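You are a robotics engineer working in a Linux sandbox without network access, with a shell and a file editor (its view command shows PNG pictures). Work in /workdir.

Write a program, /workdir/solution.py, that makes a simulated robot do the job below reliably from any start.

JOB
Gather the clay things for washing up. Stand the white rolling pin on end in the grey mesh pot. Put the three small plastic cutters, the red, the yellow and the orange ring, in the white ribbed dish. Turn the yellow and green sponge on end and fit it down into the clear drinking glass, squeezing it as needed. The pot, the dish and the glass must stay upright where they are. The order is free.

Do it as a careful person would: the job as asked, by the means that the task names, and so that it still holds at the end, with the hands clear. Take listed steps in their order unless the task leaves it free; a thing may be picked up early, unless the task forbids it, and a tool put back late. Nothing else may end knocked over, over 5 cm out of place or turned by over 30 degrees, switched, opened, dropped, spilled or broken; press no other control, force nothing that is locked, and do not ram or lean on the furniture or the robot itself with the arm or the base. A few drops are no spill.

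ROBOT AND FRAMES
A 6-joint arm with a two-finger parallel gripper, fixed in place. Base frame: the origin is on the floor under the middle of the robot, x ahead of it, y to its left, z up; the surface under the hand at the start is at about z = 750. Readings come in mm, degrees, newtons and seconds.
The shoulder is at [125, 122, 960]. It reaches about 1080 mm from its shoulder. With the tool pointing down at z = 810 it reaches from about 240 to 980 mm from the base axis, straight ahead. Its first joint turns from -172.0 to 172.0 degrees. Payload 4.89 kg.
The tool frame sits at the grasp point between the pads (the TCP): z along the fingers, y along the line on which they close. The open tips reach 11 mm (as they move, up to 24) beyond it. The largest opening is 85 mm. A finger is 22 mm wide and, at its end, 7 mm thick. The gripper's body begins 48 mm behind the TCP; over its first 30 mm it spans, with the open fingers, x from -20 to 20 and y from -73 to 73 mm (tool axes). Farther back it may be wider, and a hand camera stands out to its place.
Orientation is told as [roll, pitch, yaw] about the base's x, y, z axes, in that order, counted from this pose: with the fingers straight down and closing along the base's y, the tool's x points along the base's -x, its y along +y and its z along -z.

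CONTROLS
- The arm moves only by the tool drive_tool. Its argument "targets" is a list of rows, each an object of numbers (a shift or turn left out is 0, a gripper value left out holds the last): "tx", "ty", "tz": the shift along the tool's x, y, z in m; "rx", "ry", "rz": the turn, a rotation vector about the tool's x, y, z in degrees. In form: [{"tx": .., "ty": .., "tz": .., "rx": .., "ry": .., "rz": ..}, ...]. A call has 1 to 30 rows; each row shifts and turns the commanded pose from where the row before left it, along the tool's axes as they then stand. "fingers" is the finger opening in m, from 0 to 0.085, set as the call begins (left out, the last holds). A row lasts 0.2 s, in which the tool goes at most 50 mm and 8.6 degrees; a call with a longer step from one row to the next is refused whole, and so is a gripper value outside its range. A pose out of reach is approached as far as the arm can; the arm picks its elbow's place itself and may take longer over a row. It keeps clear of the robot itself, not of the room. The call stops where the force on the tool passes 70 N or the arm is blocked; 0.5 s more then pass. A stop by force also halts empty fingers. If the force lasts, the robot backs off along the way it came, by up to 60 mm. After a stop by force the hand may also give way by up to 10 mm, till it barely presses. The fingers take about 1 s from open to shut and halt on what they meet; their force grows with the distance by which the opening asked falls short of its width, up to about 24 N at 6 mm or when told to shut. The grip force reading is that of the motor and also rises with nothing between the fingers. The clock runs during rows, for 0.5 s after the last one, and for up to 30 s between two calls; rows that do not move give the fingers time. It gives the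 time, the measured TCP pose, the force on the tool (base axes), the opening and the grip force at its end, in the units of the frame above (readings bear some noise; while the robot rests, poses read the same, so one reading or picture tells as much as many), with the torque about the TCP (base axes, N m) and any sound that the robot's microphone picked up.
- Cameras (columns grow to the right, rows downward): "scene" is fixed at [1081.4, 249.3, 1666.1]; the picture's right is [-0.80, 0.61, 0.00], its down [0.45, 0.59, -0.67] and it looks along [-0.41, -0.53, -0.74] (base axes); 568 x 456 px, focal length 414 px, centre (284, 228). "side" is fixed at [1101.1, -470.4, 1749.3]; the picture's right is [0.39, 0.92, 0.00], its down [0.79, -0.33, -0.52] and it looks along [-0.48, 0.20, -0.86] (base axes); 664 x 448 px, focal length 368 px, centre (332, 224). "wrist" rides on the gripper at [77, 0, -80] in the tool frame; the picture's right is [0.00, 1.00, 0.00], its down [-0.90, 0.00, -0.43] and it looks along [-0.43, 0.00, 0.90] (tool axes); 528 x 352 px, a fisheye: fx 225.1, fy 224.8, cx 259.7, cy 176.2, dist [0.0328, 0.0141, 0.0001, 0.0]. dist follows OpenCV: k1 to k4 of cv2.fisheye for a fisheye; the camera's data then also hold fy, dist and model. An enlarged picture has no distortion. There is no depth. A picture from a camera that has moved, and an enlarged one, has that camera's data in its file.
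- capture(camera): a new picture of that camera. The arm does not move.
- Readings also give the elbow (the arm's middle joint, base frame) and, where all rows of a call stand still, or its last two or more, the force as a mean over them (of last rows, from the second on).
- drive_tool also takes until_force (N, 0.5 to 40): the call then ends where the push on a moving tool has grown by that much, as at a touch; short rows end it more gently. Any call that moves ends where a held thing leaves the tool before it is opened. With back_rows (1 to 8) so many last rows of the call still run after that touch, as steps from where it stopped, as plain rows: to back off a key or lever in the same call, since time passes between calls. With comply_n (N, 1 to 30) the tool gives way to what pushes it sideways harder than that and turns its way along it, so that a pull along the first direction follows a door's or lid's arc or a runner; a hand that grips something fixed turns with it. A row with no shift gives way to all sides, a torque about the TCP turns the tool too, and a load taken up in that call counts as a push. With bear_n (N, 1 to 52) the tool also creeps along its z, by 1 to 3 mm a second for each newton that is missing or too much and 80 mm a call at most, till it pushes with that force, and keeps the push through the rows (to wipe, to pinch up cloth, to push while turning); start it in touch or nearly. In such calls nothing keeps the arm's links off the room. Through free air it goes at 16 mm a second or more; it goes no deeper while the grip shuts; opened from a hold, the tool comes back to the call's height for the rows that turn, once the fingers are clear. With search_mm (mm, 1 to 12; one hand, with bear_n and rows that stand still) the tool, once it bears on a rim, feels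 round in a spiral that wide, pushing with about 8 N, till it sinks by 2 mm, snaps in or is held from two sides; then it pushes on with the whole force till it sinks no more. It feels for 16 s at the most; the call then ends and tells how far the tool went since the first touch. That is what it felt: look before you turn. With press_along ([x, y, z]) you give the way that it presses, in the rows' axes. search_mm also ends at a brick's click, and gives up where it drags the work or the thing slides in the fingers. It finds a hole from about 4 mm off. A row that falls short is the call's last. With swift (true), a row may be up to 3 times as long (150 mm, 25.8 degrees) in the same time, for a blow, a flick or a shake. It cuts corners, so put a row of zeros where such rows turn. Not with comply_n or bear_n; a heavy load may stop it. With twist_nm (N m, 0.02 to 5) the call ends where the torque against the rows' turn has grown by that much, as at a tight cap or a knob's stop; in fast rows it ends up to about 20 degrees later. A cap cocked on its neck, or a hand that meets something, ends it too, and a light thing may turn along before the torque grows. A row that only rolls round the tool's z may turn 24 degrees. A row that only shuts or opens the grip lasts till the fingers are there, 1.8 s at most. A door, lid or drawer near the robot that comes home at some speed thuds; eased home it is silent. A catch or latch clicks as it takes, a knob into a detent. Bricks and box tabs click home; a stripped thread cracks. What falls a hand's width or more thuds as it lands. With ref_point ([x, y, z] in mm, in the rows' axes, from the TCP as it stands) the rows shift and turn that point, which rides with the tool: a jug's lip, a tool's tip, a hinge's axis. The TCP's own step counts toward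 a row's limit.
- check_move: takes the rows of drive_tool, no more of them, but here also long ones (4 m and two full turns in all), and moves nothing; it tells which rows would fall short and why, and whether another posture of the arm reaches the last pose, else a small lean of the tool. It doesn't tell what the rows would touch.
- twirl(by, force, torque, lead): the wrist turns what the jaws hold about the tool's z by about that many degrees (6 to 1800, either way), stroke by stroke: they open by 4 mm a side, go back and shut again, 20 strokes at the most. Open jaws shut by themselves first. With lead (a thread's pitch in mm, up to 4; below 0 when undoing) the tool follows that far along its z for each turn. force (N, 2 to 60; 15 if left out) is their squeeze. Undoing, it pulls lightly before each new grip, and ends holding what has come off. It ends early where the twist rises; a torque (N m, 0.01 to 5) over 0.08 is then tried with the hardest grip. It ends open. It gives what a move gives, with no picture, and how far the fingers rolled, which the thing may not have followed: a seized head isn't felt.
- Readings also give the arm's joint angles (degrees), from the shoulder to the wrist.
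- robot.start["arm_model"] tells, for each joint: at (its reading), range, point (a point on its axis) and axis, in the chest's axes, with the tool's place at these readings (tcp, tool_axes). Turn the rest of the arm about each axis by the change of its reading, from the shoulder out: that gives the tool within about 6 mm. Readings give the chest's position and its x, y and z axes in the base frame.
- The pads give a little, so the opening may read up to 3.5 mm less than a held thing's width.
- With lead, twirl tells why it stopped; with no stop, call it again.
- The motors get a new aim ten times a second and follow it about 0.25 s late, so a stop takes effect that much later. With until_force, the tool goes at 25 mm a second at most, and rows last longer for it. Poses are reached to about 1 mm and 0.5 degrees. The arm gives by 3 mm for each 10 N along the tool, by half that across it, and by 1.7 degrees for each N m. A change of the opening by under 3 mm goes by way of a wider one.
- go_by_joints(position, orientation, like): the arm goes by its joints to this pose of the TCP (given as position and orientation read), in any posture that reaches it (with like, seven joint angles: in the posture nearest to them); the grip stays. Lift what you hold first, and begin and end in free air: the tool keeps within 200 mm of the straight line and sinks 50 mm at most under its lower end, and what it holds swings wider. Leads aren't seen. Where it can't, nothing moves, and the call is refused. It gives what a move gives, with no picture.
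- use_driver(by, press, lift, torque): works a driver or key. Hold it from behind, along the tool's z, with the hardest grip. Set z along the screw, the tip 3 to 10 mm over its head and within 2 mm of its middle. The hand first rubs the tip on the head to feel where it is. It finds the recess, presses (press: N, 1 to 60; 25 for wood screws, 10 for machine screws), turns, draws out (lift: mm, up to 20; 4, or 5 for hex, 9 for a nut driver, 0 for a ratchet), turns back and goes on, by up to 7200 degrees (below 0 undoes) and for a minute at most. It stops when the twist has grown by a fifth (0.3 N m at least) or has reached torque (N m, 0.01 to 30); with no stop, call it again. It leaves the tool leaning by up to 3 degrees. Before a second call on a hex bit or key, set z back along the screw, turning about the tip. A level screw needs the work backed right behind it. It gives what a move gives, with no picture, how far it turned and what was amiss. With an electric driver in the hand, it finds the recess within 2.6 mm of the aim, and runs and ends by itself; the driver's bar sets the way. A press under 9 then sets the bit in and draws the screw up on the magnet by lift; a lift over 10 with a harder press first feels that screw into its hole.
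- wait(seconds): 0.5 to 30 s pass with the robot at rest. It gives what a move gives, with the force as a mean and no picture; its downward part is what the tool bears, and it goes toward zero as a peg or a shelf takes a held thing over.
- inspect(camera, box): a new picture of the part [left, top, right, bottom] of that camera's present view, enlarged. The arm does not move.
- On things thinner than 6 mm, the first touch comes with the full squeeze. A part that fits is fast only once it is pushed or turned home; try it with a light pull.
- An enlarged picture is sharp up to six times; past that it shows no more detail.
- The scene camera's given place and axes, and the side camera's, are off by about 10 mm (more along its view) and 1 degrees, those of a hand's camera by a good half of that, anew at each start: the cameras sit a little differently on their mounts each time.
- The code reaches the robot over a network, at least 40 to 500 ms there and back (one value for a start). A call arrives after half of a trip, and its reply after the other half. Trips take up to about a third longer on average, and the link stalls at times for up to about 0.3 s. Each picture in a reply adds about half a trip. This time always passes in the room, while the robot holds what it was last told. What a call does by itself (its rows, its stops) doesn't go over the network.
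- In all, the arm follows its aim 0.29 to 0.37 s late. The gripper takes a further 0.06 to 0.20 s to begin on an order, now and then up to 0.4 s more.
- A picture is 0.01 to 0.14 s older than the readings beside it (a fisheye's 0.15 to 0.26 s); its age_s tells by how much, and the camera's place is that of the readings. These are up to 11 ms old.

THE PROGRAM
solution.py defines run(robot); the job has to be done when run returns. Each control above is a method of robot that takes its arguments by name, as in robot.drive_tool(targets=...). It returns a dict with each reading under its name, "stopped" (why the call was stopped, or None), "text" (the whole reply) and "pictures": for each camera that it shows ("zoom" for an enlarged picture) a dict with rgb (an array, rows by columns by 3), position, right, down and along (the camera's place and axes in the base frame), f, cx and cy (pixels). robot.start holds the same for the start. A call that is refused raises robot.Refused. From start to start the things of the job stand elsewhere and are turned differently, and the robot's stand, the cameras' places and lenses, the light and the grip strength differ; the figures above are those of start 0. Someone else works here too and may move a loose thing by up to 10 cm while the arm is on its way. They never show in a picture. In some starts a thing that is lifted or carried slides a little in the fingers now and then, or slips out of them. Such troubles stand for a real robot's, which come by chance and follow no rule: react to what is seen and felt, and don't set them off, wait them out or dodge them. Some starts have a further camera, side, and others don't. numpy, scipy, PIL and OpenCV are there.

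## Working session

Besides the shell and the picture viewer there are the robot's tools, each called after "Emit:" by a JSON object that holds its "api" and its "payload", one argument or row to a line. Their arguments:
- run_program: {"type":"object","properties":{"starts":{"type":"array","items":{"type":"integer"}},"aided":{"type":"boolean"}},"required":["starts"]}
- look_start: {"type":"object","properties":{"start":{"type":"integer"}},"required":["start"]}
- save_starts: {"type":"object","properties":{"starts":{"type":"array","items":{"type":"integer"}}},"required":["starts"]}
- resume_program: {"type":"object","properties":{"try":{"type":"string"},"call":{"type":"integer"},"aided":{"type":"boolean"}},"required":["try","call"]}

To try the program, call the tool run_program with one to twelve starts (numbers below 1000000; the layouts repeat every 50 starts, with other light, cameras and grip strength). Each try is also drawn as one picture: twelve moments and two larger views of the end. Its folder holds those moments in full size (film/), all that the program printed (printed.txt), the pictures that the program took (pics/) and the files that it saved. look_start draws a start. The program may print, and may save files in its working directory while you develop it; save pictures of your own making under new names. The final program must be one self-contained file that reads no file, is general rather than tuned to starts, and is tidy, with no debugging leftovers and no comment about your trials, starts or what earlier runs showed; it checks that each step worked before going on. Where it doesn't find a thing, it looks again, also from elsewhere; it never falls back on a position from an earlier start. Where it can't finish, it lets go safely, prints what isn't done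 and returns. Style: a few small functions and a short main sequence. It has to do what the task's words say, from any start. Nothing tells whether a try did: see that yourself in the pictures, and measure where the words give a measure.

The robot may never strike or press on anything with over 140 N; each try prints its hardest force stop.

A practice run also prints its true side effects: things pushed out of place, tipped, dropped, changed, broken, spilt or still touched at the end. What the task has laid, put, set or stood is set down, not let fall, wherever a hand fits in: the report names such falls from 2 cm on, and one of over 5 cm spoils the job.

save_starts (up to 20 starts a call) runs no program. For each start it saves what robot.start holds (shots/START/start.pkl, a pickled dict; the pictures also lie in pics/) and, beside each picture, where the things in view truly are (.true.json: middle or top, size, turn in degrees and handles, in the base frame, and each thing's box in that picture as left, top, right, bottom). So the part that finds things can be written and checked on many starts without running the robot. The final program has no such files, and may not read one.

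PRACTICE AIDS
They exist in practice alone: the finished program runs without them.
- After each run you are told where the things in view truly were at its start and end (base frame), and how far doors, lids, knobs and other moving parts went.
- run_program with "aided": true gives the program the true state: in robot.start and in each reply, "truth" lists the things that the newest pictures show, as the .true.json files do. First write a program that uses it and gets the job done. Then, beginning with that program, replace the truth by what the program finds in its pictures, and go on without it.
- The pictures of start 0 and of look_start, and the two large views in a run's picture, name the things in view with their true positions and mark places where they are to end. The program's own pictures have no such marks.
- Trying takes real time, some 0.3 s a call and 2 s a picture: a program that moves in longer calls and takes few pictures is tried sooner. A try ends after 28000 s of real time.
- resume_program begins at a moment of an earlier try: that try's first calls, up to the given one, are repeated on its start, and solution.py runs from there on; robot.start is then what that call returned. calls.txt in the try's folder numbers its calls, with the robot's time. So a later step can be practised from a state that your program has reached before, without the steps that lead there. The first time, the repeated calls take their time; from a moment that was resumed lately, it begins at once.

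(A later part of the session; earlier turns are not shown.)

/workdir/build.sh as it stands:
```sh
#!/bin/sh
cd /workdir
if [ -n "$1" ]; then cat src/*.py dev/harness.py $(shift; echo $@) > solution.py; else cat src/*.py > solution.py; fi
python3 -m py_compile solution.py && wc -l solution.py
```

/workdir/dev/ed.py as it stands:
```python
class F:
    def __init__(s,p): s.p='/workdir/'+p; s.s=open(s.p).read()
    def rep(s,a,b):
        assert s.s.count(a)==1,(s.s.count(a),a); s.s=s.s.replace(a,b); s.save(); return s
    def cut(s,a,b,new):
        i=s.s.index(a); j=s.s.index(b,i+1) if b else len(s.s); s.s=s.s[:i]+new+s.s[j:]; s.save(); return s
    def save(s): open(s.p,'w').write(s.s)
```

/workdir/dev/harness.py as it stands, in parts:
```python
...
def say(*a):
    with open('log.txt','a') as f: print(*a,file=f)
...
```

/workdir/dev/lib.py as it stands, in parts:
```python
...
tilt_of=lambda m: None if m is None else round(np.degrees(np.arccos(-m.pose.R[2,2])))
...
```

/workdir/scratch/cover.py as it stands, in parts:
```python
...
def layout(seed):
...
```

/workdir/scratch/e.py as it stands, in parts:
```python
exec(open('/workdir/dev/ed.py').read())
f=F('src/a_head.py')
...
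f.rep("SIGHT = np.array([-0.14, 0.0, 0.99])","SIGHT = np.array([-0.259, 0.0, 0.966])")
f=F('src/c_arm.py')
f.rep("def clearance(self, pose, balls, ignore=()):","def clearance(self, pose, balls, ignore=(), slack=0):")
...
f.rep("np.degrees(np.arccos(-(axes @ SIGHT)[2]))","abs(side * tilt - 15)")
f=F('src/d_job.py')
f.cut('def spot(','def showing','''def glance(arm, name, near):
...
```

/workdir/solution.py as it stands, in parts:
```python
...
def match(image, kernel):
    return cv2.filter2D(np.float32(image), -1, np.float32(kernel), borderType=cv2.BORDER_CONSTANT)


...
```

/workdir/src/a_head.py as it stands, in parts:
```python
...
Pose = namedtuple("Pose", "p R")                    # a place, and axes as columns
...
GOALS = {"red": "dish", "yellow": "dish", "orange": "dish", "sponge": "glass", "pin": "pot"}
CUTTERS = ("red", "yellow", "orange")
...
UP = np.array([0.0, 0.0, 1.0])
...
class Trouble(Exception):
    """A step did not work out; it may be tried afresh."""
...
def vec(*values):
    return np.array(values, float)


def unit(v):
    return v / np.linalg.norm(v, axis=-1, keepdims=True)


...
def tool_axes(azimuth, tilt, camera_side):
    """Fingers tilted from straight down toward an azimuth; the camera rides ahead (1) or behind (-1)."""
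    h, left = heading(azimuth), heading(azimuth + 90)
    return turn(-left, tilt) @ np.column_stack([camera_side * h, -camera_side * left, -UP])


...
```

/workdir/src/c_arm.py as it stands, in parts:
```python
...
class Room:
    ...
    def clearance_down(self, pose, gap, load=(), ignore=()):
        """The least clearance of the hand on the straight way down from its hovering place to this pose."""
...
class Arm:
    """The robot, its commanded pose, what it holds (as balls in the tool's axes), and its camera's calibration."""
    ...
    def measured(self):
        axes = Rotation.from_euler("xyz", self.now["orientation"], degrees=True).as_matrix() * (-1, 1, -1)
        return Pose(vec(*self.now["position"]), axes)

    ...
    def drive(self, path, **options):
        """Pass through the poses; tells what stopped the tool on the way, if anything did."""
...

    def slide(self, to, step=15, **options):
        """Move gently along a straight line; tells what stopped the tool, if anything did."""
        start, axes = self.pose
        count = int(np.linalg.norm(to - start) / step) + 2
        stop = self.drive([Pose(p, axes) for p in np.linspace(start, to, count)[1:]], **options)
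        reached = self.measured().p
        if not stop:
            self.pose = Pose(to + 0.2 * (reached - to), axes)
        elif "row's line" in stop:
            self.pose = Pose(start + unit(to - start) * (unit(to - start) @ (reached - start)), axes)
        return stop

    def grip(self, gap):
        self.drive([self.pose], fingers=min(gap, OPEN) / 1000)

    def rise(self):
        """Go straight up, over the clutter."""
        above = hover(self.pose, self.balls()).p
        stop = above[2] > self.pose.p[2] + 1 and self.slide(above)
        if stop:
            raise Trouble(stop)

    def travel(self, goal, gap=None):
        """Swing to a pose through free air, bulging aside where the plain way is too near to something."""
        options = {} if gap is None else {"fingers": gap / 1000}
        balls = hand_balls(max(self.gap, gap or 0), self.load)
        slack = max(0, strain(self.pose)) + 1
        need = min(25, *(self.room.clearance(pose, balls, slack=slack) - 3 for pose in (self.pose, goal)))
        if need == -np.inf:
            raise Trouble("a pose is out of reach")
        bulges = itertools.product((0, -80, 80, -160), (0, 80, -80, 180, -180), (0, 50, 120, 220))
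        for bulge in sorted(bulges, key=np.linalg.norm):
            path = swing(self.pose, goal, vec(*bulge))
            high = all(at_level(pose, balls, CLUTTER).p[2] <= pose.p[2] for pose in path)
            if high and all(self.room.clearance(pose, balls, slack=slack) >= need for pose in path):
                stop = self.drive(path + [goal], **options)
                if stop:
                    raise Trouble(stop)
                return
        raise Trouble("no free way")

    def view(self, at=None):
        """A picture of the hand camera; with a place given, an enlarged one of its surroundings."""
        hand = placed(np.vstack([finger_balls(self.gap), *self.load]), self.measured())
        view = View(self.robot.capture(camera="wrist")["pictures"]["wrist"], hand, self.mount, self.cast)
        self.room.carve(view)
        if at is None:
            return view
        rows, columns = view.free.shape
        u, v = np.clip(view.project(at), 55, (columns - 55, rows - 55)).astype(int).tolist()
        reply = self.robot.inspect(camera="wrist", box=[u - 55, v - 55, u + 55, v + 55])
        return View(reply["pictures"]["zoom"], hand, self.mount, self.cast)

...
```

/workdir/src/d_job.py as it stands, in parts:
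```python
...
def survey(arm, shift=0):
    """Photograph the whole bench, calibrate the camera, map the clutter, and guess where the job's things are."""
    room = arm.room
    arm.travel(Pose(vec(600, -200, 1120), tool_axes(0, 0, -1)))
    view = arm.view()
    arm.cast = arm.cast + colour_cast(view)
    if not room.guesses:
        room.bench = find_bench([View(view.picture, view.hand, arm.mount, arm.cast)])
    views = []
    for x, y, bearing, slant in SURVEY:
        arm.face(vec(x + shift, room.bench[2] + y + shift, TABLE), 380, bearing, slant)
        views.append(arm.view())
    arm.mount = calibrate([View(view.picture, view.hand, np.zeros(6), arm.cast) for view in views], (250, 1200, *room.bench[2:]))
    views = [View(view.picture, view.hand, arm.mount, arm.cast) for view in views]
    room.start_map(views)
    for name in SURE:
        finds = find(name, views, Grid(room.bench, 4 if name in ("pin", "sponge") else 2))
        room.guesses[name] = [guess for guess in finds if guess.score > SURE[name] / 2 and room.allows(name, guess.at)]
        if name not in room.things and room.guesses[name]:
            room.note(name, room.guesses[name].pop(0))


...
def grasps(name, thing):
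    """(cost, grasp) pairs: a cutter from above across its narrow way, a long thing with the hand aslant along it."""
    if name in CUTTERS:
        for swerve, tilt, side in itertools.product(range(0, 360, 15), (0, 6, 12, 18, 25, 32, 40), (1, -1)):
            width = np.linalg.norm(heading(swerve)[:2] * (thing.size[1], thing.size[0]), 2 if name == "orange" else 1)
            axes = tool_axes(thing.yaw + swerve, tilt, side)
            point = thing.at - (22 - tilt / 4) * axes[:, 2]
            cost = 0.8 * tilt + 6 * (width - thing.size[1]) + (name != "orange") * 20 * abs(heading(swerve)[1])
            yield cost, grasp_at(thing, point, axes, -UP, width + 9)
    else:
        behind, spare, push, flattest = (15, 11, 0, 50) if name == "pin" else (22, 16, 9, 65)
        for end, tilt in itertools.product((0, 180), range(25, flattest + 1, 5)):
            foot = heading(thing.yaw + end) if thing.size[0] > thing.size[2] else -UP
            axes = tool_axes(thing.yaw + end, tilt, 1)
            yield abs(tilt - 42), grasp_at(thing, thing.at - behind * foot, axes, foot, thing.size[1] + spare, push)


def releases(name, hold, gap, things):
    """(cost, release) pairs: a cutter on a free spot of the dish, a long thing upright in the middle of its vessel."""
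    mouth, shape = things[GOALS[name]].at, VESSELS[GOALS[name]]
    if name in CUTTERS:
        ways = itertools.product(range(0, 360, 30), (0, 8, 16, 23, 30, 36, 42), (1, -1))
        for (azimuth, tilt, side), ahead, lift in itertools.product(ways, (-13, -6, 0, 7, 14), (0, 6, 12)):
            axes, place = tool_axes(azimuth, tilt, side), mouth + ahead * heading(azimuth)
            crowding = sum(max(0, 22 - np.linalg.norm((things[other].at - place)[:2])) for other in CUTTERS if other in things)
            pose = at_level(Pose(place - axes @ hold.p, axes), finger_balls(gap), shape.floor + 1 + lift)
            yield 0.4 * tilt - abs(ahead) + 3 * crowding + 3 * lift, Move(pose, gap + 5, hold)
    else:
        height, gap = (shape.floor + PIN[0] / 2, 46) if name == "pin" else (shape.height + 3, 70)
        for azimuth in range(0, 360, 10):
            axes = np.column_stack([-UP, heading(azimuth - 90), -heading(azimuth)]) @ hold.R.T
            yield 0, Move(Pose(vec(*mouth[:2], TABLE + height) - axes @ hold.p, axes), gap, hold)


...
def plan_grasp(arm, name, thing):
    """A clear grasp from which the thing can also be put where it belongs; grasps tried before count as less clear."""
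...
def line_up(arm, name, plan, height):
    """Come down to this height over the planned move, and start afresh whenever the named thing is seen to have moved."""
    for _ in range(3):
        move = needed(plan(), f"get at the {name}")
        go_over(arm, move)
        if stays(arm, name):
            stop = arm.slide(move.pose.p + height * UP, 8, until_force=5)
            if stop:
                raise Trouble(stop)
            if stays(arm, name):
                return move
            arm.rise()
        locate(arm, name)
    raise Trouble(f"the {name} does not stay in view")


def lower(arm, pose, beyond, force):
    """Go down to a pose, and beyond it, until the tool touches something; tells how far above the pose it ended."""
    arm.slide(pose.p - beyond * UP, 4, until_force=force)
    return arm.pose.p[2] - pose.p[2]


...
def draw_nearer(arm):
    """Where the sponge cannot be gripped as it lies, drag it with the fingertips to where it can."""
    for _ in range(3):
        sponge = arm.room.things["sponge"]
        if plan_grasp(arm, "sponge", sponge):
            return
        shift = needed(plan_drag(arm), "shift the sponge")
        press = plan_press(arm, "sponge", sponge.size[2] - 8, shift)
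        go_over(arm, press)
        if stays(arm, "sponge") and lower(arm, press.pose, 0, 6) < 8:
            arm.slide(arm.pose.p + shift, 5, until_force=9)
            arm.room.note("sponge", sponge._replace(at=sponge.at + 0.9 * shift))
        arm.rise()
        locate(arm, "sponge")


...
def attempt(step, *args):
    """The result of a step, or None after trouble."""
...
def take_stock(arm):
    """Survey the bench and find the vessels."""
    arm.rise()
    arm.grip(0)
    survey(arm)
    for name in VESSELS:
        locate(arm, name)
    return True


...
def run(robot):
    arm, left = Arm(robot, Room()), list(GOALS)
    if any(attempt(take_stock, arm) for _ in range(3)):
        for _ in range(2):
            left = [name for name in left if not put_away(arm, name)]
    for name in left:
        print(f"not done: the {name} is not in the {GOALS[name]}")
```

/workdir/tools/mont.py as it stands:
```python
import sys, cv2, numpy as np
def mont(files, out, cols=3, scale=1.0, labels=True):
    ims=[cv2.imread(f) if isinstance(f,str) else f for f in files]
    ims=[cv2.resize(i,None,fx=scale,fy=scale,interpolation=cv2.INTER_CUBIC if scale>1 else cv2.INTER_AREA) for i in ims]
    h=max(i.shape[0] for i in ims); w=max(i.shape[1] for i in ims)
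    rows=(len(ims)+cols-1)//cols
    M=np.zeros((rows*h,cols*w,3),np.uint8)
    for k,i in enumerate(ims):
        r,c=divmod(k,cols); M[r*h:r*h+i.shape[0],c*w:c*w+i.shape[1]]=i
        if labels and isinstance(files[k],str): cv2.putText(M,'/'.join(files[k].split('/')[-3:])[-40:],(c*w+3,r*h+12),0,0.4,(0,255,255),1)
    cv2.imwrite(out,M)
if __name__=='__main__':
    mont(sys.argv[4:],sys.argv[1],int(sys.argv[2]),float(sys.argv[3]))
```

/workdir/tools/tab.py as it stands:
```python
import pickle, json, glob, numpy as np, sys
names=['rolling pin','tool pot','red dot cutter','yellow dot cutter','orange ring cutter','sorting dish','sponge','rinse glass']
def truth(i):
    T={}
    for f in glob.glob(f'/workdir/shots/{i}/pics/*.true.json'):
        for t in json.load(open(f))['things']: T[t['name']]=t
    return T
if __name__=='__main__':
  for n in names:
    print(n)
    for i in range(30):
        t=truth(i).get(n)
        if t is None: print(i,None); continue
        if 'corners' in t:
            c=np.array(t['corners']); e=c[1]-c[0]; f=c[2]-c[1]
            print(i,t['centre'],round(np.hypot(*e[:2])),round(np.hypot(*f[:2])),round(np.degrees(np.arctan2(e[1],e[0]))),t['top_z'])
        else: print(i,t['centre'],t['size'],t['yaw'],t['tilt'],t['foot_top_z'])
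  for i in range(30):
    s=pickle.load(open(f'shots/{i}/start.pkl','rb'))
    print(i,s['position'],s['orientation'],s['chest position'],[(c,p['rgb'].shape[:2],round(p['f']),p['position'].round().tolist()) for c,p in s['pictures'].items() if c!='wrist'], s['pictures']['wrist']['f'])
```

```bash
cd /workdir && python3 - <<'E'
exec(open('dev/ed.py').read())
f=F('src/c_arm.py')
f.cut('    def slide(self, to','    def grip(','''    def line(self, to, step):
        count = int(np.linalg.norm(to - self.pose.p) / step) + 2
        return [Pose(p, self.pose.R) for p in np.linspace(self.pose.p, to, count)[1:]]

    def move(self, path, **options):
        """Pass through the poses in free air, where any stop is trouble."""
        stop = self.drive(path, **options)
        if stop:
            raise Trouble(stop)

    def slide(self, to):
        self.move(self.line(to, 15))

    def feel(self, to, force, step=4):
        """Creep along a straight line until the push grows by this force; tells how far from its end the tool stayed."""
        start, axes = self.pose
        stop = self.drive(self.line(to, step), until_force=force)
        reached = self.measured().p
        if not stop:
            self.pose = Pose(to + 0.6 * (reached - to), axes)
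        elif "row's line" in stop:
            self.pose = Pose(start + unit(to - start) * (unit(to - start) @ (reached - start)), axes)
        return np.linalg.norm(to - self.pose.p)

''')
f.rep('''        stop = above[2] > self.pose.p[2] + 1 and self.slide(above)
        if stop:
            raise Trouble(stop)
''','''        if above[2] > self.pose.p[2] + 1:
            self.slide(above)
''')
f.rep('''                stop = self.drive(path + [goal], **options)
                if stop:
                    raise Trouble(stop)
                return
''','''                return self.move(path + [goal], **options)
''')
f=F('src/d_job.py')
f.rep('''            stop = arm.slide(move.pose.p + height * UP, 8, until_force=5)
            if stop:
                raise Trouble(stop)
''','''            if arm.feel(move.pose.p + height * UP, 5, step=8) > 5:
                raise Trouble(f"the way down to the {name} was cut short")
''')
f.rep('arm.slide(pose.p - beyond * UP, 4, until_force=force)','arm.feel(pose.p - beyond * UP, force)')
f.rep('arm.slide(arm.pose.p + shift, 5, until_force=9)','arm.feel(arm.pose.p + shift, 9, step=5)')
f.rep('(22 - tilt / 4) * axes[:, 2]','(19.5 - tilt / 4) * axes[:, 2]')
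f.rep('''    arm.travel(Pose(vec(600, -200, 1120), tool_axes(0, 0, -1)))
''','''    arm.park()
''')
f.rep('''    for name in left:
''','''    attempt(arm.park)
    for name in left:
''')
F('src/c_arm.py').rep('''    def view(self, at=None):''','''    def park(self):
        """Go high over the middle of the bench."""
        self.rise()
        self.travel(Pose(vec(600, -200, 1120), tool_axes(0, 0, -1)))

    def view(self, at=None):''')
F('src/d_job.py').rep('''    arm.rise()
    arm.grip(0)
    survey(arm)''','''    arm.grip(0)
    survey(arm)''')
E
grep -n "slide(\|feel(\|\.move(" src/*.py; cat > scratch/s9.py <<'E'
exec(open('/workdir/scratch/cover.py').read().split("if __name__")[0])
def ring(seed):
    a,off=layout(seed); r=a.room; out=[]
    for n in CUTTERS:
        g=plan_grasp(a,n,r.things[n]); out.append(None if g is None else (round(r.clearance_down(g.pose,g.gap,ignore=[n])),tilt_of(g))); del r.things[n]
    return out
with Pool(2) as p: R=p.map(ring,range(40))
print([r[:2] for r in R[:6]]); print([r[2] for r in R])
E
OMP_NUM_THREADS=1 timeout 560 python3 scratch/s9.py
```

```text
src/c_arm.py:136:    def slide(self, to):
src/c_arm.py:137:        self.move(self.line(to, 15))
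src/c_arm.py:139:    def feel(self, to, force, step=4):
src/c_arm.py:157:            self.slide(above)
src/c_arm.py:172:                return self.move(path + [goal], **options)
src/d_job.py:202:            if arm.feel(move.pose.p + height * UP, 5, step=8) > 5:
src/d_job.py:213:    arm.feel(pose.p - beyond * UP, force)
src/d_job.py:233:            arm.feel(arm.pose.p + shift, 9, step=5)
src/d_job.py:274:        arm.slide(drawn_back(arm.pose).p)
src/d_job.py:296:    arm.slide(press.p + 80 * UP)
[[(5, 0), (13, 0)], [(5, 0), (13, 0)], [(5, 0), (13, 0)], [(5, 0), (13, 0)], [(5, 0), (13, 0)], [(5, 0), (13, 0)]]
[(14, 0), (5, 0), (9, 0), (-2, 6), (12, 0), (5, 6), (8, 0), (7, 0), (28, 0), (6, 0), (9, 0), (0, 0), (7, 0), (7, 0), (6, 0), (4, 0), (28, 0), (5, 25), (35, 0), (6, 0), (8, 0), (4, 6), (8, 0), (1, 6), (22, 0), (1, 0), (10, 0), (7, 6), (8, 0), (7, 0), (7, 0), (2, 0), (13, 0), (0, 0), (6, 0), (6, 32), (37, 0), (3, 0), (17, 0), (1, 6)]
```

```bash
cd /workdir && ./build.sh dev
```

```text
1048 solution.py
```

Emit:
{"api": "run_program", "payload": {
  "starts": [56,57,58,60,61,63,66,67],
  "aided": true
}}

```text
start 56: the program ran to its end; ended at 360 s after 138 calls; force stops 0; side effects: none; picture: runs/023_start56/film.png
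truly, at the start (base frame, mm): rolling pin middle [469.0, -459.0, 764.0], turned 41.0 degrees; tool pot middle [308.0, -440.0, 799.0], turned 96.0 degrees; red dot cutter middle [474.0, -293.0, 756.0], turned -90.0 degrees; sorting dish middle [950.0, -335.0, 773.0], turned -116.0 degrees; yellow dot cutter middle [481.0, -316.0, 756.0], turned -105.0 degrees; orange ring cutter middle [292.0, -279.0, 755.0], turned 44.0 degrees; sponge middle [860.0, -34.0, 766.0]; rinse glass middle [744.0, 43.0, 796.0], turned 83.0 degrees; large white clay block middle [477.0, -32.0, 762.0]; black clay bar middle [576.0, -60.0, 758.0]; small clear tub middle [521.0, -45.0, 758.0], turned -125.0 degrees; tan clay lump middle [507.0, -76.0, 757.0]; baked white round middle [616.0, 12.0, 751.0], turned -90.0 degrees; large white clay bead middle [480.0, 34.0, 753.0], turned -90.0 degrees; small white clay block middle [461.0, -53.0, 756.0]; baked white round middle [628.0, -12.0, 751.0], turned -90.0 degrees
truly, at the end (base frame, mm): rolling pin middle [306.0, -442.0, 866.0], turned -97.0 degrees; tool pot middle [308.0, -440.0, 799.0], turned 96.0 degrees; red dot cutter middle [965.0, -336.0, 764.0], turned -178.0 degrees; sorting dish middle [950.0, -335.0, 773.0], turned -116.0 degrees; yellow dot cutter middle [939.0, -330.0, 764.0], turned -116.0 degrees; orange ring cutter middle [958.0, -354.0, 763.0], turned 105.0 degrees; sponge middle [744.0, 43.0, 810.0]; rinse glass middle [744.0, 43.0, 796.0], turned 83.0 degrees; resin jar lid middle [665.0, -300.0, 801.0], turned -98.0 degrees; dark purple clay offcut middle [536.0, -253.0, 775.0]; white baked pendant middle [624.0, -216.0, 752.0], turned -110.0 degrees; resin jar middle [665.0, -300.0, 776.0], turned -98.0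 degrees; white baked pendant middle [617.0, -175.0, 752.0], turned -80.0 degrees; wrapped purple clay block middle [542.0, -261.0, 760.0], turned -86.0 degrees; oblong lilac clay lump middle [530.0, -173.0, 756.0]; pink clay lump middle [533.0, -132.0, 759.0]
truly, parts that move: dial turns from 0 (shut) to 355 (open) degrees: 0 at the start, 0 to 0 on the way, 0 at the end; UV lamp start key slides from 0 (shut) to 2 (open) mm: -0 at the start, -0 to -0 on the way, -0 at the end; UV lamp drawer slides from 0 (shut) to 85 (open) mm: 0 at the start, 0 to 0 on the way, 0 at the end; pliers handle turns from 0 (shut) to 14 (open) degrees: -0 at the start, -0 to -0 on the way, -0 at the end

start 57: the program ran to its end; ended at 330 s after 136 calls; force stops 0; side effects: none; picture: runs/023_start57/film.png
truly, at the start (base frame, mm): rolling pin middle [519.0, -409.0, 764.0], turned 41.0 degrees; tool pot middle [359.0, -472.0, 799.0], turned -96.0 degrees; red dot cutter middle [524.0, -243.0, 756.0], turned -90.0 degrees; sorting dish middle [915.0, -150.0, 773.0], turned 7.0 degrees; yellow dot cutter middle [531.0, -266.0, 756.0], turned -105.0 degrees; orange ring cutter middle [471.0, -266.0, 755.0], turned 141.0 degrees; sponge middle [691.0, 231.0, 766.0]; rinse glass middle [843.0, -13.0, 796.0], turned 39.0 degrees; crumpled violet clay lump middle [564.0, -98.0, 758.0]; pink clay lump middle [583.0, -82.0, 759.0]; ochre clay lump middle [521.0, -89.0, 758.0]; dark purple clay offcut middle [586.0, -203.0, 775.0]; oblong lilac clay lump middle [580.0, -122.0, 756.0]; white clay strip middle [537.0, -113.0, 752.0]; white clay offcut middle [540.0, -141.0, 754.0]; plain black clay disc middle [484.0, -84.0, 758.0]
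truly, at the end (base frame, mm): rolling pin middle [359.0, -473.0, 866.0], turned 131.0 degrees; tool pot middle [359.0, -472.0, 799.0], turned -96.0 degrees; red dot cutter middle [931.0, -159.0, 764.0], turned -30.0 degrees; sorting dish middle [915.0, -150.0, 773.0], turned 7.0 degrees; yellow dot cutter middle [900.0, -124.0, 765.0], turned 121.0 degrees; orange ring cutter middle [899.0, -160.0, 763.0], turned -125.0 degrees; sponge middle [843.0, -13.0, 809.0]; rinse glass middle [843.0, -13.0, 796.0], turned 39.0 degrees; resin jar lid middle [715.0, -250.0, 801.0], turned -98.0 degrees; dark purple clay offcut middle [586.0, -203.0, 775.0]; wrapped purple clay block middle [592.0, -211.0, 760.0], turned -86.0 degrees; resin jar middle [715.0, -250.0, 776.0], turned -98.0 degrees; oblong lilac clay lump middle [580.0, -122.0, 756.0]; white baked pendant middle [674.0, -166.0, 752.0], turned -110.0 degrees; crumpled violet clay lump middle [564.0, -98.0, 758.0]; pink clay lump middle [583.0, -82.0, 759.0]
truly, parts that move: dial turns from 0 (shut) to 355 (open) degrees: 0 at the start, 0 to 0 on the way, 0 at the end; UV lamp start key slides from 0 (shut) to 2 (open) mm: -0 at the start, -0 to -0 on the way, -0 at the end; UV lamp drawer slides from 0 (shut) to 85 (open) mm: 0 at the start, 0 to 0 on the way, 0 at the end; pliers handle turns from 0 (shut) to 14 (open) degrees: -0 at the start, -0 to -0 on the way, -0 at the end

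start 58: the program ran to its end; ended at 427 s after 138 calls; force stops 0; side effects: none; picture: runs/023_start58/film.png
truly, at the start (base frame, mm): rolling pin middle [519.0, -509.0, 764.0], turned 41.0 degrees; tool pot middle [359.0, -564.0, 799.0], turned -164.0 degrees; sorting dish middle [927.0, -193.0, 773.0], turned -131.0 degrees; yellow dot cutter middle [531.0, -366.0, 756.0], turned -105.0 degrees; orange ring cutter middle [400.0, -447.0, 755.0], turned 104.0 degrees; sponge middle [966.0, 215.0, 766.0]; rinse glass middle [792.0, -133.0, 796.0], turned -136.0 degrees; oval steel scraper middle [395.0, -401.0, 752.0], turned 8.0 degrees; black clay patty middle [396.0, -357.0, 753.0]; daisy charm middle [371.0, -229.0, 758.0], turned -90.0 degrees; daisy charm middle [364.0, -212.0, 758.0], turned -90.0 degrees; daisy charm middle [355.0, -194.0, 758.0], turned -90.0 degrees; two-flower charm middle [382.0, -214.0, 758.0], turned -150.0 degrees; daisy charm middle [349.0, -177.0, 758.0], turned -90.0 degrees; daisy charm middle [372.0, -195.0, 758.0], turned -90.0 degrees; daisy charm middle [367.0, -178.0, 758.0], turned -90.0 degrees
truly, at the end (base frame, mm): rolling pin middle [359.0, -563.0, 866.0], turned 20.0 degrees; tool pot middle [359.0, -564.0, 799.0], turned -164.0 degrees; red dot cutter middle [935.0, -205.0, 764.0], turned -60.0 degrees; sorting dish middle [927.0, -193.0, 773.0], turned -131.0 degrees; yellow dot cutter middle [935.0, -178.0, 764.0], turned -26.0 degrees; orange ring cutter middle [914.0, -193.0, 763.0], turned 164.0 degrees; sponge middle [792.0, -132.0, 809.0]; rinse glass middle [792.0, -133.0, 796.0], turned -136.0 degrees; dark purple clay offcut middle [586.0, -303.0, 775.0]; pink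 clay lump middle [583.0, -182.0, 759.0]; crumpled violet clay lump middle [564.0, -198.0, 758.0]; oblong lilac clay lump middle [580.0, -222.0, 756.0]; resin jar lid middle [715.0, -350.0, 801.0], turned -98.0 degrees; ochre clay lump middle [521.0, -189.0, 758.0]; tan clay lump middle [557.0, -126.0, 757.0]; black clay bar middle [626.0, -110.0, 758.0]
truly, parts that move: dial turns from 0 (shut) to 355 (open) degrees: 0 at the start, 0 to 0 on the way, 0 at the end; UV lamp start key slides from 0 (shut) to 2 (open) mm: -0 at the start, -0 to -0 on the way, -0 at the end; UV lamp drawer slides from 0 (shut) to 85 (open) mm: 0 at the start, 0 to 0 on the way, 0 at the end; pliers handle turns from 0 (shut) to 14 (open) degrees: -0 at the start, -0 to -0 on the way, -0 at the end; desk lamp switch slides from 0 (shut) to 2 (open) mm: -0 at the start, -0 to -0 on the way, -0 at the end

start 60: the program ran to its end; ended at 348 s after 137 calls; force stops 0; side effects: none; picture: runs/023_start60/film.png
truly, at the start (base frame, mm): rolling pin middle [569.0, -509.0, 764.0], turned 41.0 degrees; tool pot middle [410.0, -574.0, 799.0], turned -21.0 degrees; red dot cutter middle [574.0, -343.0, 756.0], turned -90.0 degrees; sorting dish middle [956.0, -369.0, 773.0], turned 109.0 degrees; yellow dot cutter middle [581.0, -366.0, 756.0], turned -105.0 degrees; orange ring cutter middle [414.0, -450.0, 755.0], turned 16.0 degrees; sponge middle [699.0, 108.0, 766.0]; rinse glass middle [989.0, -209.0, 796.0], turned -142.0 degrees; daisy charm middle [421.0, -229.0, 758.0], turned -90.0 degrees; two-flower charm middle [432.0, -214.0, 758.0], turned -150.0 degrees; two-flower charm middle [440.0, -198.0, 758.0], turned -60.0 degrees; daisy charm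 middle [414.0, -212.0, 758.0], turned -90.0 degrees; baking tile middle [464.0, -211.0, 753.0], turned -90.0 degrees; daisy charm middle [422.0, -195.0, 758.0], turned -90.0 degrees; two-flower charm middle [451.0, -181.0, 758.0], turned -100.0 degrees; plain black clay disc middle [477.0, -178.0, 758.0]
truly, at the end (base frame, mm): rolling pin middle [410.0, -574.0, 866.0], turned 156.0 degrees; tool pot middle [410.0, -574.0, 799.0], turned -21.0 degrees; red dot cutter middle [964.0, -385.0, 764.0], turned -59.0 degrees; sorting dish middle [956.0, -369.0, 773.0], turned 109.0 degrees; yellow dot cutter middle [966.0, -364.0, 764.0], turned -148.0 degrees; orange ring cutter middle [944.0, -363.0, 763.0], turned 90.0 degrees; sponge middle [989.0, -209.0, 810.0]; rinse glass middle [989.0, -209.0, 796.0], turned -142.0 degrees; crumpled violet clay lump middle [614.0, -198.0, 758.0]; dark purple clay offcut middle [636.0, -303.0, 775.0]; pink clay lump middle [633.0, -182.0, 759.0]; ochre clay lump middle [571.0, -189.0, 758.0]; oblong lilac clay lump middle [630.0, -222.0, 756.0]; plain black clay disc middle [534.0, -184.0, 758.0]; plain black clay disc middle [533.0, -169.0, 758.0]; tan clay lump middle [607.0, -126.0, 757.0]
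truly, parts that move: dial turns from 0 (shut) to 355 (open) degrees: 0 at the start, 0 to 0 on the way, 0 at the end; UV lamp start key slides from 0 (shut) to 2 (open) mm: -0 at the start, -0 to -0 on the way, -0 at the end; UV lamp drawer slides from 0 (shut) to 85 (open) mm: 0 at the start, 0 to 0 on the way, 0 at the end; pliers handle turns from 0 (shut) to 14 (open) degrees: -0 at the start, -0 to -0 on the way, -0 at the end

start 61: the program ran to its end; ended at 325 s after 136 calls; force stops 0; side effects: none; picture: runs/023_start61/film.png
truly, at the start (base frame, mm): rolling pin middle [519.0, -459.0, 764.0], turned 41.0 degrees; tool pot middle [359.0, -480.0, 799.0], turned -94.0 degrees; red dot cutter middle [524.0, -293.0, 756.0], turned -90.0 degrees; sorting dish middle [856.0, -285.0, 773.0], turned 81.0 degrees; yellow dot cutter middle [531.0, -316.0, 756.0], turned -105.0 degrees; orange ring cutter middle [457.0, -278.0, 755.0], turned -97.0 degrees; sponge middle [949.0, 153.0, 766.0]; rinse glass middle [833.0, -76.0, 796.0], turned -1.0 degrees; plain black clay disc middle [442.0, -130.0, 758.0]; plain black clay disc middle [443.0, -115.0, 758.0]; plain black clay disc middle [456.0, -99.0, 758.0]; plain black clay disc middle [427.0, -128.0, 758.0]; ochre clay lump middle [521.0, -139.0, 758.0]; plain black clay disc middle [429.0, -114.0, 758.0]; plain black clay disc middle [443.0, -98.0, 758.0]; plain black clay disc middle [461.0, -84.0, 758.0]
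truly, at the end (base frame, mm): rolling pin middle [360.0, -481.0, 866.0], turned 143.0 degrees; tool pot middle [359.0, -480.0, 799.0], turned -94.0 degrees; red dot cutter middle [863.0, -299.0, 764.0], turned -60.0 degrees; sorting dish middle [856.0, -285.0, 773.0], turned 81.0 degrees; yellow dot cutter middle [849.0, -274.0, 764.0], turned -146.0 degrees; orange ring cutter middle [843.0, -294.0, 763.0], turned -154.0 degrees; sponge middle [833.0, -76.0, 809.0]; rinse glass middle [833.0, -76.0, 796.0], turned -1.0 degrees; dark purple clay offcut middle [586.0, -253.0, 775.0]; resin jar lid middle [715.0, -300.0, 801.0], turned -98.0 degrees; oblong lilac clay lump middle [580.0, -173.0, 756.0]; wrapped purple clay block middle [592.0, -261.0, 760.0], turned -86.0 degrees; crumpled violet clay lump middle [564.0, -148.0, 758.0]; pink clay lump middle [583.0, -132.0, 759.0]; white baked pendant middle [667.0, -175.0, 752.0], turned -80.0 degrees; white baked pendant middle [674.0, -216.0, 752.0], turned -110.0 degrees
truly, parts that move: dial turns from 0 (shut) to 355 (open) degrees: 0 at the start, 0 to 0 on the way, 0 at the end; UV lamp start key slides from 0 (shut) to 2 (open) mm: -0 at the start, -0 to -0 on the way, -0 at the end; UV lamp drawer slides from 0 (shut) to 85 (open) mm: 0 at the start, 0 to 0 on the way, 0 at the end; pliers handle turns from 0 (shut) to 14 (open) degrees: -0 at the start, -0 to -0 on the way, -0 at the end

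start 63: the program ran to its end; ended at 377 s after 140 calls; force stops 0; side effects: none; picture: runs/023_start63/film.png
truly, at the start (base frame, mm): rolling pin middle [519.0, -459.0, 764.0], turned 41.0 degrees; tool pot middle [352.0, -437.0, 799.0], turned -4.0 degrees; red dot cutter middle [524.0, -293.0, 756.0], turned -90.0 degrees; sorting dish middle [984.0, -344.0, 773.0], turned -125.0 degrees; yellow dot cutter middle [531.0, -316.0, 756.0], turned -105.0 degrees; orange ring cutter middle [453.0, -293.0, 755.0], turned -93.0 degrees; sponge middle [685.0, 135.0, 766.0]; rinse glass middle [827.0, -59.0, 796.0], turned 164.0 degrees; large white clay block middle [527.0, -32.0, 762.0]; small clear tub middle [571.0, -45.0, 758.0], turned -125.0 degrees; tan clay lump middle [557.0, -76.0, 757.0]; small white clay block middle [511.0, -53.0, 756.0]; black clay bar middle [626.0, -60.0, 758.0]; purple clay slab middle [526.0, -88.0, 755.0]; cream clay bead middle [517.0, 31.0, 753.0], turned -10.0 degrees; pink clay bead middle [504.0, 42.0, 753.0], turned -80.0 degrees
truly, at the end (base frame, mm): rolling pin middle [354.0, -435.0, 866.0], turned -105.0 degrees; tool pot middle [352.0, -437.0, 799.0], turned -4.0 degrees; red dot cutter middle [999.0, -352.0, 764.0], turned -30.0 degrees; sorting dish middle [984.0, -344.0, 773.0], turned -124.0 degrees; yellow dot cutter middle [973.0, -337.0, 764.0], turned 64.0 degrees; orange ring cutter middle [1013.0, -345.0, 767.0], turned -50.0 degrees; sponge middle [827.0, -59.0, 809.0]; rinse glass middle [827.0, -59.0, 796.0], turned 164.0 degrees; dark purple clay offcut middle [586.0, -253.0, 775.0]; resin jar lid middle [715.0, -300.0, 801.0], turned -98.0 degrees; oblong lilac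 clay lump middle [580.0, -172.0, 756.0]; wrapped purple clay block middle [592.0, -261.0, 760.0], turned -86.0 degrees; crumpled violet clay lump middle [564.0, -148.0, 758.0]; pink clay lump middle [583.0, -132.0, 759.0]; white baked pendant middle [667.0, -175.0, 752.0], turned -80.0 degrees; white baked pendant middle [674.0, -216.0, 752.0], turned -110.0 degrees
truly, parts that move: dial turns from 0 (shut) to 355 (open) degrees: 0 at the start, 0 to 0 on the way, 0 at the end; UV lamp start key slides from 0 (shut) to 2 (open) mm: -0 at the start, -0 to -0 on the way, -0 at the end; UV lamp drawer slides from 0 (shut) to 85 (open) mm: 0 at the start, 0 to 0 on the way, 0 at the end; pliers handle turns from 0 (shut) to 14 (open) degrees: -0 at the start, -0 to -0 on the way, -0 at the end

start 66: the program ran to its end; ended at 391 s after 137 calls; force stops 0; side effects: none; picture: runs/023_start66/film.png
truly, at the start (base frame, mm): rolling pin middle [569.0, -509.0, 764.0], turned 41.0 degrees; tool pot middle [416.0, -520.0, 799.0], turned -79.0 degrees; red dot cutter middle [574.0, -343.0, 756.0], turned -90.0 degrees; sorting dish middle [939.0, -248.0, 773.0], turned 106.0 degrees; yellow dot cutter middle [580.0, -366.0, 756.0], turned -105.0 degrees; orange ring cutter middle [516.0, -375.0, 755.0], turned -139.0 degrees; sponge middle [837.0, -85.0, 766.0]; rinse glass middle [985.0, 22.0, 796.0], turned 177.0 degrees; oval steel scraper middle [445.0, -401.0, 752.0], turned 8.0 degrees; black clay patty middle [446.0, -357.0, 753.0]
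truly, at the end (base frame, mm): rolling pin middle [413.0, -520.0, 866.0], turned 137.0 degrees; tool pot middle [416.0, -520.0, 799.0], turned -79.0 degrees; red dot cutter middle [949.0, -265.0, 764.0], turned -60.0 degrees; sorting dish middle [939.0, -248.0, 773.0], turned 106.0 degrees; yellow dot cutter middle [957.0, -238.0, 764.0], turned 29.0 degrees; orange ring cutter middle [923.0, -248.0, 763.0], turned 180.0 degrees; sponge middle [985.0, 22.0, 809.0]; rinse glass middle [985.0, 22.0, 796.0], turned 177.0 degrees; crumpled violet clay lump middle [614.0, -198.0, 758.0]; dark purple clay offcut middle [636.0, -303.0, 775.0]; pink clay lump middle [633.0, -182.0, 759.0]; ochre clay lump middle [571.0, -189.0, 758.0]; oblong lilac clay lump middle [630.0, -223.0, 756.0]; tan clay lump middle [607.0, -126.0, 757.0]; purple clay slab middle [576.0, -138.0, 755.0]; plain black clay disc middle [520.0, -184.0, 758.0]
truly, parts that move: dial turns from 0 (shut) to 355 (open) degrees: 0 at the start, 0 to 0 on the way, 0 at the end; UV lamp start key slides from 0 (shut) to 2 (open) mm: -0 at the start, -0 to -0 on the way, -0 at the end; UV lamp drawer slides from 0 (shut) to 85 (open) mm: 0 at the start, 0 to 0 on the way, 0 at the end; pliers handle turns from 0 (shut) to 14 (open) degrees: -0 at the start, -0 to -0 on the way, -0 at the end

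start 67: the program ran to its end; ended at 413 s after 144 calls; force stops 0; side effects: none; picture: runs/023_start67/film.png
truly, at the start (base frame, mm): rolling pin middle [569.0, -459.0, 764.0], turned 41.0 degrees; tool pot middle [414.0, -519.0, 799.0], turned -169.0 degrees; red dot cutter middle [574.0, -293.0, 756.0], turned -90.0 degrees; sorting dish middle [948.0, -192.0, 773.0], turned 136.0 degrees; yellow dot cutter middle [581.0, -316.0, 756.0], turned -105.0 degrees; orange ring cutter middle [540.0, -296.0, 755.0], turned -9.0 degrees; sponge middle [965.0, 14.0, 766.0]; rinse glass middle [843.0, -30.0, 796.0], turned -119.0 degrees; large white clay block middle [577.0, -32.0, 762.0]; clear bead tray middle [576.0, 61.0, 753.0], turned -90.0 degrees; small white clay block middle [561.0, -53.0, 756.0]; small clear tub middle [621.0, -45.0, 758.0], turned -125.0 degrees; plain black clay disc middle [497.0, -84.0, 758.0]; tan clay lump middle [607.0, -76.0, 757.0]; purple clay slab middle [576.0, -88.0, 755.0]; two-flower charm middle [459.0, -79.0, 758.0], turned -160.0 degrees
truly, at the end (base frame, mm): rolling pin middle [414.0, -520.0, 866.0], turned -8.0 degrees; tool pot middle [414.0, -519.0, 799.0], turned -169.0 degrees; red dot cutter middle [956.0, -207.0, 764.0], turned -60.0 degrees; sorting dish middle [948.0, -192.0, 773.0], turned 136.0 degrees; yellow dot cutter middle [966.0, -182.0, 764.0], turned 30.0 degrees; orange ring cutter middle [934.0, -193.0, 763.0], turned 1.0 degrees; sponge middle [843.0, -30.0, 809.0]; rinse glass middle [843.0, -30.0, 796.0], turned -119.0 degrees; dark purple clay offcut middle [636.0, -253.0, 775.0]; oblong lilac clay lump middle [630.0, -173.0, 756.0]; crumpled violet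 clay lump middle [614.0, -148.0, 758.0]; wrapped purple clay block middle [642.0, -261.0, 760.0], turned -86.0 degrees; ochre clay lump middle [571.0, -139.0, 758.0]; pink clay lump middle [633.0, -132.0, 759.0]; resin jar lid middle [765.0, -300.0, 801.0], turned -98.0 degrees; plain black clay disc middle [520.0, -134.0, 758.0]
truly, parts that move: dial turns from 0 (shut) to 355 (open) degrees: 0 at the start, 0 to 0 on the way, 0 at the end; UV lamp start key slides from 0 (shut) to 2 (open) mm: -0 at the start, -0 to -0 on the way, -0 at the end; UV lamp drawer slides from 0 (shut) to 85 (open) mm: 0 at the start, 0 to 0 on the way, 0 at the end; pliers handle turns from 0 (shut) to 14 (open) degrees: -0 at the start, -0 to -0 on the way, -0 at the end
```

```bash
cd /workdir && cp solution.py scratch/good_023_dev.py; cat > tools/scan.py <<'E'
import re,glob,sys,numpy as np
for f in sorted(glob.glob(f'/workdir/runs/{sys.argv[1]}_*/log.txt')):
    L=open(f).read().split('\n'); out=[]; sc={}; last=''
    for i,l in enumerate(L):
        m=re.match(r'  >> spot (\w+) = True Find\(([\d.]+)',l)
        if m: sc.setdefault(m[1][:2],[]).append(float(m[2]))
        m=re.match(r'  >> line_up (\w+)',l)
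        if m: last=m[1]
        m=re.match(r'  >> lower = ([-\d.]+)',l)
        if m:
            p=[x for x in L[:i] if re.match(r'\d+ t',x)][-1]
            if 'stopped' in p or abs(float(m[1]))>3.5: out.append(f"{last[:2]}:{float(m[1]):.0f}({np.linalg.norm(eval(re.search(r'F (\[.*?\])',p)[1])):.0f}N)")
        if '!!' in l or 'stays' in l and 'False' in l or 'plan_drag' in l: out.append(l.strip()[3:50])
        if re.match(r'\d+ t',l):
            tail=l.split('gap')[1].split(None,2)[2:] 
            if tail and re.search('thud|click|crack|SHORT',l): out.append(l.split()[0]+' '+l[-40:])
        m=re.match(r'\s+inhand (sponge|rolling pin) \[(.*?)\]',l)
        if m and 'gap 70' not in [x for x in L[:i] if re.match(r'\d+ t',x)][-1] and 'gap 69' not in [x for x in L[:i] if re.match(r'\d+ t',x)][-1]:
            d=np.array(m[2].split(),float); e=re.search(r'elev (-?\d+) vs (\d+)',l)
            if np.linalg.norm(d)>7 or e and int(e[2])<60 and abs(int(e[1])-int(e[2]))>5: out.append(l.strip()[7:])
    print(f.split('/')[3],' '.join(f'{k}{min(v):.2f}' for k,v in sc.items()),'|','; '.join(out))
E
python3 tools/scan.py 023; tools/lg 023_start57 "plan_release yellow" "is_in" | grep -v glance
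```

```text
023_start56 di0.80 gl0.63 po0.43 re0.89 ye0.97 or0.76 sp0.85 pi0.81 | di:-0(0N); di:6(1N); po:-2(1N)
023_start57 di0.80 gl0.73 po0.41 re0.77 ye0.97 or0.74 sp0.86 pi0.84 | di:2(1N); di:1(1N); di:12(1N); po:4(1N)
023_start58 di0.79 gl0.76 po0.30 re0.71 ye0.97 or0.77 sp0.88 pi0.82 | di:1(0N); di:1(0N); po:3(0N)
023_start60 di0.80 gl0.74 po0.45 re0.69 ye0.97 or0.79 sp0.87 pi0.83 | di:-0(1N); di:6(1N); po:-2(0N)
023_start61 di0.79 gl0.79 po0.39 re0.91 ye0.97 or0.79 sp0.87 pi0.84 | di:-0(1N); di:2(1N); di:12(1N); po:4(1N)
023_start63 di0.80 gl0.71 po0.43 re0.72 ye0.97 or0.86 sp0.92 pi0.80 | di:-0(2N); di:-4(1N); di:13(2N); po:5(1N)
023_start66 di0.81 gl0.69 po0.41 re0.73 ye0.97 or0.80 sp0.89 pi0.84 | di:2(1N); di:12(1N); di:-4(0N); sponge [ 6.8 -0.1 -2.1] ax [-0.89 -0.01 -0.46]; po:2(1N)
023_start67 di0.79 gl0.67 po0.38 re0.69 ye0.97 or0.84 sp0.89 pi0.79 | di:2(1N); di:12(2N); plan_drag = [38.6 10.4  0. ]; po:-0(0N)
  >> plan_release yellow = [Pose([ 910.4 -141.2  784. ] z[-0.07  0.12 -0.99] x[-0.5   0.86  0.14]) 18 Pose([ 0.   0.  19.5] z[-1.  0.  0.] x[0. 0. 1.])] 
59 t143.4 cpu2.1 rows16  [909.9, -140.0, 905.9] [0, 8, -60] F [1.1, -0.1, 0.3] gap 13.3 38.4   
      truth yellow dot cutter [908.0, -137.0, 886.0] -61.0 90 [878.0, 893.0]
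  >> stays dish = True 
61 t148.3 cpu0.3 rows13 {'until_force': 5} [909.0, -139.5, 810.7] [0, 8, -60] F [0.4, 0.2, 0.1] gap 13.3 38.9   
      truth yellow dot cutter [908.0, -137.0, 791.0] -61.0 90 [783.0, 798.0]
      inhand red dot cutter [22.8  9.4 34.1] 
      inhand yellow dot cutter [0.4 0.4 0.1] 
  >> stays dish = True 
  >> line_up dish = [Pose([ 910.4 -141.2  784. ] z[-0.07  0.12 -0.99] x[-0.5   0.86  0.14]) 18 Pose([ 0.   0.  19.5] z[-1.  0.  0.] x[0. 0. 1.])] 
63 t151.2 cpu0.3 rows8 {'until_force': 2.5} [910.6, -142.0, 784.6] [0, 8, -60] F [0.3, -0.2, 0.6] gap 13.3 38.7 STOP 8: force  
      truth yellow dot cutter [909.0, -139.0, 765.0] -61.0 90 [757.0, 772.0]
      inhand red dot cutter [-2.6  9.2 27.6] 
      inhand yellow dot cutter [ 0.4  0.1 -0.6] 
  >> lower = 0.58 
  >> is_held yellow = True 
64 t152.5 cpu0.0 rows1 {'fingers': 0.018} [910.6, -142.0, 784.6] [0, 8, -60] F [0.2, 0.2, -0.3] gap 17.6 0.2   
      inhand red dot cutter [-2.6  9.2 27.5] 
      inhand yellow dot cutter [ 1.4  0.2 -0.5] 
65 t155.0 cpu0.0 rows9  [910.3, -141.2, 904.5] [0, 8, -60] F [-0.2, 0.5, 0.0] gap 17.6 0.1   
66 t158.7 cpu0.4 rows13  [889.2, -197.6, 941.6] [0, 15, -120] F [0.1, -0.2, -0.4] gap 17.6 0.0   
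  >> spot dish = True Find(0.80 [ 916.5 -150.5  796. ] y0 None)
  >> showing yellow = 159.52 
  >> is_in yellow = True 
```

```bash
cd /workdir && cat > tools/slides.py <<'E'
import re,glob,sys,numpy as np
np.set_printoptions(suppress=True,precision=1)
for f in sorted(sum([glob.glob(f'/workdir/runs/{a}_*/log.txt') for a in sys.argv[1:]],[])):
    S={}; gap=None; held=None
    for l in open(f):
        m=re.match(r'\d+ t([\d.]+).* gap ([\d.]+) ([\d.]+)',l)
        if m: t,gap,ff=map(float,m.groups())
        m=re.match(r'  >> is_held (\w+) = True',l)
        m=re.match(r'\s+inhand (sponge|rolling pin) \[(.*?)\] (.*)',l)
        if m and gap<40 and ff>3:
            S.setdefault(m[1],[]).append((np.array(m[2].split(),float),m[3],ff))
    for n,v in S.items():
        d=np.array([x[0] for x in v]); j=np.linalg.norm(np.diff(d,axis=0),axis=1)
        if j.max()>2.5: print(f.split('/')[3],n,v[0][2],[(x[0].tolist(),x[1][:22]) for x in v])
E
python3 tools/slides.py 019 020 021 022 023 | cut -c1-420; cat > scratch/s10.py <<'E'
exec(open('/workdir/dev/lib.py').read())
import re
for run in ('023_start57','023_start61','023_start63','023_start66','023_start67'):
    L=open(f'/workdir/runs/{run}/log.txt').read().split('\n')
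    for i,l in enumerate(L):
        m=re.match(r'  >> lower = (1[123]\.\d+)',l)
        if m:
            p=[x for x in L[:i] if re.match(r'\d+ t',x)][-1]; pos=vec(*eval(re.search(r'\[[-\d., ]+\]',p)[0])); o=eval(re.findall(r'\[[-\d., ]+\]',p)[1])
            R=Rotation.from_euler('xyz',o,degrees=True).as_matrix()*(-1,1,-1); T={}
            for x in L[:i]:
                k=re.match(r'\s+truth (red|yellow|orange).*?(\[.*?\])',x)
                if k: T[k[1]]=vec(*eval(k[2]))
            print(run,{k:np.round((v-pos)@R).tolist() for k,v in T.items() if np.linalg.norm(v-pos)<80})
E
python3 scratch/s10.py
```

```text
019_start1 sponge 10.4 [([3.6, -0.0, 9.0], 'ax [-1.    0.03 -0.08]'), ([3.8, -0.2, 8.2], 'ax [-0.05 -1.   -0.  ]'), ([3.7, -1.2, 8.8], 'ax [-0.05 -1.   -0.02]'), ([2.2, -0.8, 8.7], 'ax [-0.05 -1.   -0.01]'), ([4.3, -0.2, 6.3], 'ax [-0.05 -1.   -0.01]')]
019_start3 sponge 9.5 [([6.8, 0.0, 9.1], 'ax [ 0.98  0.02 -0.2 ]'), ([7.0, 0.3, 8.7], 'ax [ 0.   -1.    0.01]'), ([6.9, 0.2, 8.6], 'ax [ 0.   -1.    0.01]'), ([5.3, 0.4, 8.2], 'ax [ 0.05 -1.   -0.03]'), ([6.9, -0.7, 6.6], 'ax [ 0.   -1.    0.01]')]
023_start57 rolling pin 38.7 [([0.7, -0.3, 0.5], 'elev 0 vs 0'), ([1.1, 0.0, 1.4], 'elev 76 vs 90'), ([3.7, 0.0, -0.4], 'elev 76 vs 90'), ([3.6, -0.3, -0.7], 'elev 76 vs 90')]
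023_start57 {'red': [-24.0, -14.0, 27.0], 'yellow': [-16.0, 32.0, 28.0], 'orange': [1.0, -0.0, 21.0]}
023_start61 {'red': [16.0, 14.0, 29.0], 'yellow': [15.0, -13.0, 30.0], 'orange': [3.0, 0.0, 21.0]}
023_start63 {'red': [-6.0, 9.0, 34.0], 'yellow': [-29.0, -6.0, 24.0], 'orange': [1.0, -0.0, 22.0]}
023_start66 {'red': [15.0, -19.0, 31.0], 'yellow': [-1.0, 0.0, 21.0]}
023_start67 {'red': [16.0, -14.0, 29.0], 'yellow': [-1.0, 0.0, 19.0]}
```

```bash
cd /workdir && python3 - <<'E'
exec(open('dev/ed.py').read())
f=F('src/d_job.py')
f.rep('''        ways = itertools.product(range(0, 360, 30), (0, 8, 16, 23, 30, 36, 42), (1, -1))
''','''        others = np.reshape([things[other].at[:2] for other in CUTTERS if other in things], (-1, 1, 2))
        ways = itertools.product(range(0, 360, 30), (0, 8, 16, 23, 30, 36, 42), (1, -1))
''')
f.rep('''            crowding = sum(max(0, 22 - np.linalg.norm((things[other].at - place)[:2])) for other in CUTTERS if other in things)
''','''            taken = place[:2] + np.outer((-11, 0, 11), axes[:2, 1])
            crowding = np.sum(np.maximum(0, 24 - np.linalg.norm(others - taken, axis=2).min(axis=1)))
''')
E
cat > dev/drop.py <<'E'

# ======== dev only: let each thing fall once on its way
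_drive=Arm.drive; DROPPED=set()
def drive(self,path,**o):
    name=[n for n in GOALS if n not in self.room.things]
    turning=len(path)>2 and np.linalg.norm((path[-1].p-path[0].p)[:2])>30
    if len(self.load) and not o and turning and name and name[0] not in DROPPED:
        DROPPED.add(name[0]); rng=np.random.default_rng(int(abs(self.mount[0])*1000)+len(DROPPED)); k=max(1,int(len(path)*rng.uniform(0.1,0.75)))
        _drive(self,path[:k]); g=self.gap; say('  !! DROP',name[0],k,len(path)); self.grip(g+(35 if name[0]=='sponge' else 8)); self.grip(16 if name[0]=='sponge' else 0)
        return 'the held thing left the tool'
    return _drive(self,path,**o)
Arm.drive=drive
E
./build.sh dev dev/drop.py
```

```text
1062 solution.py
```

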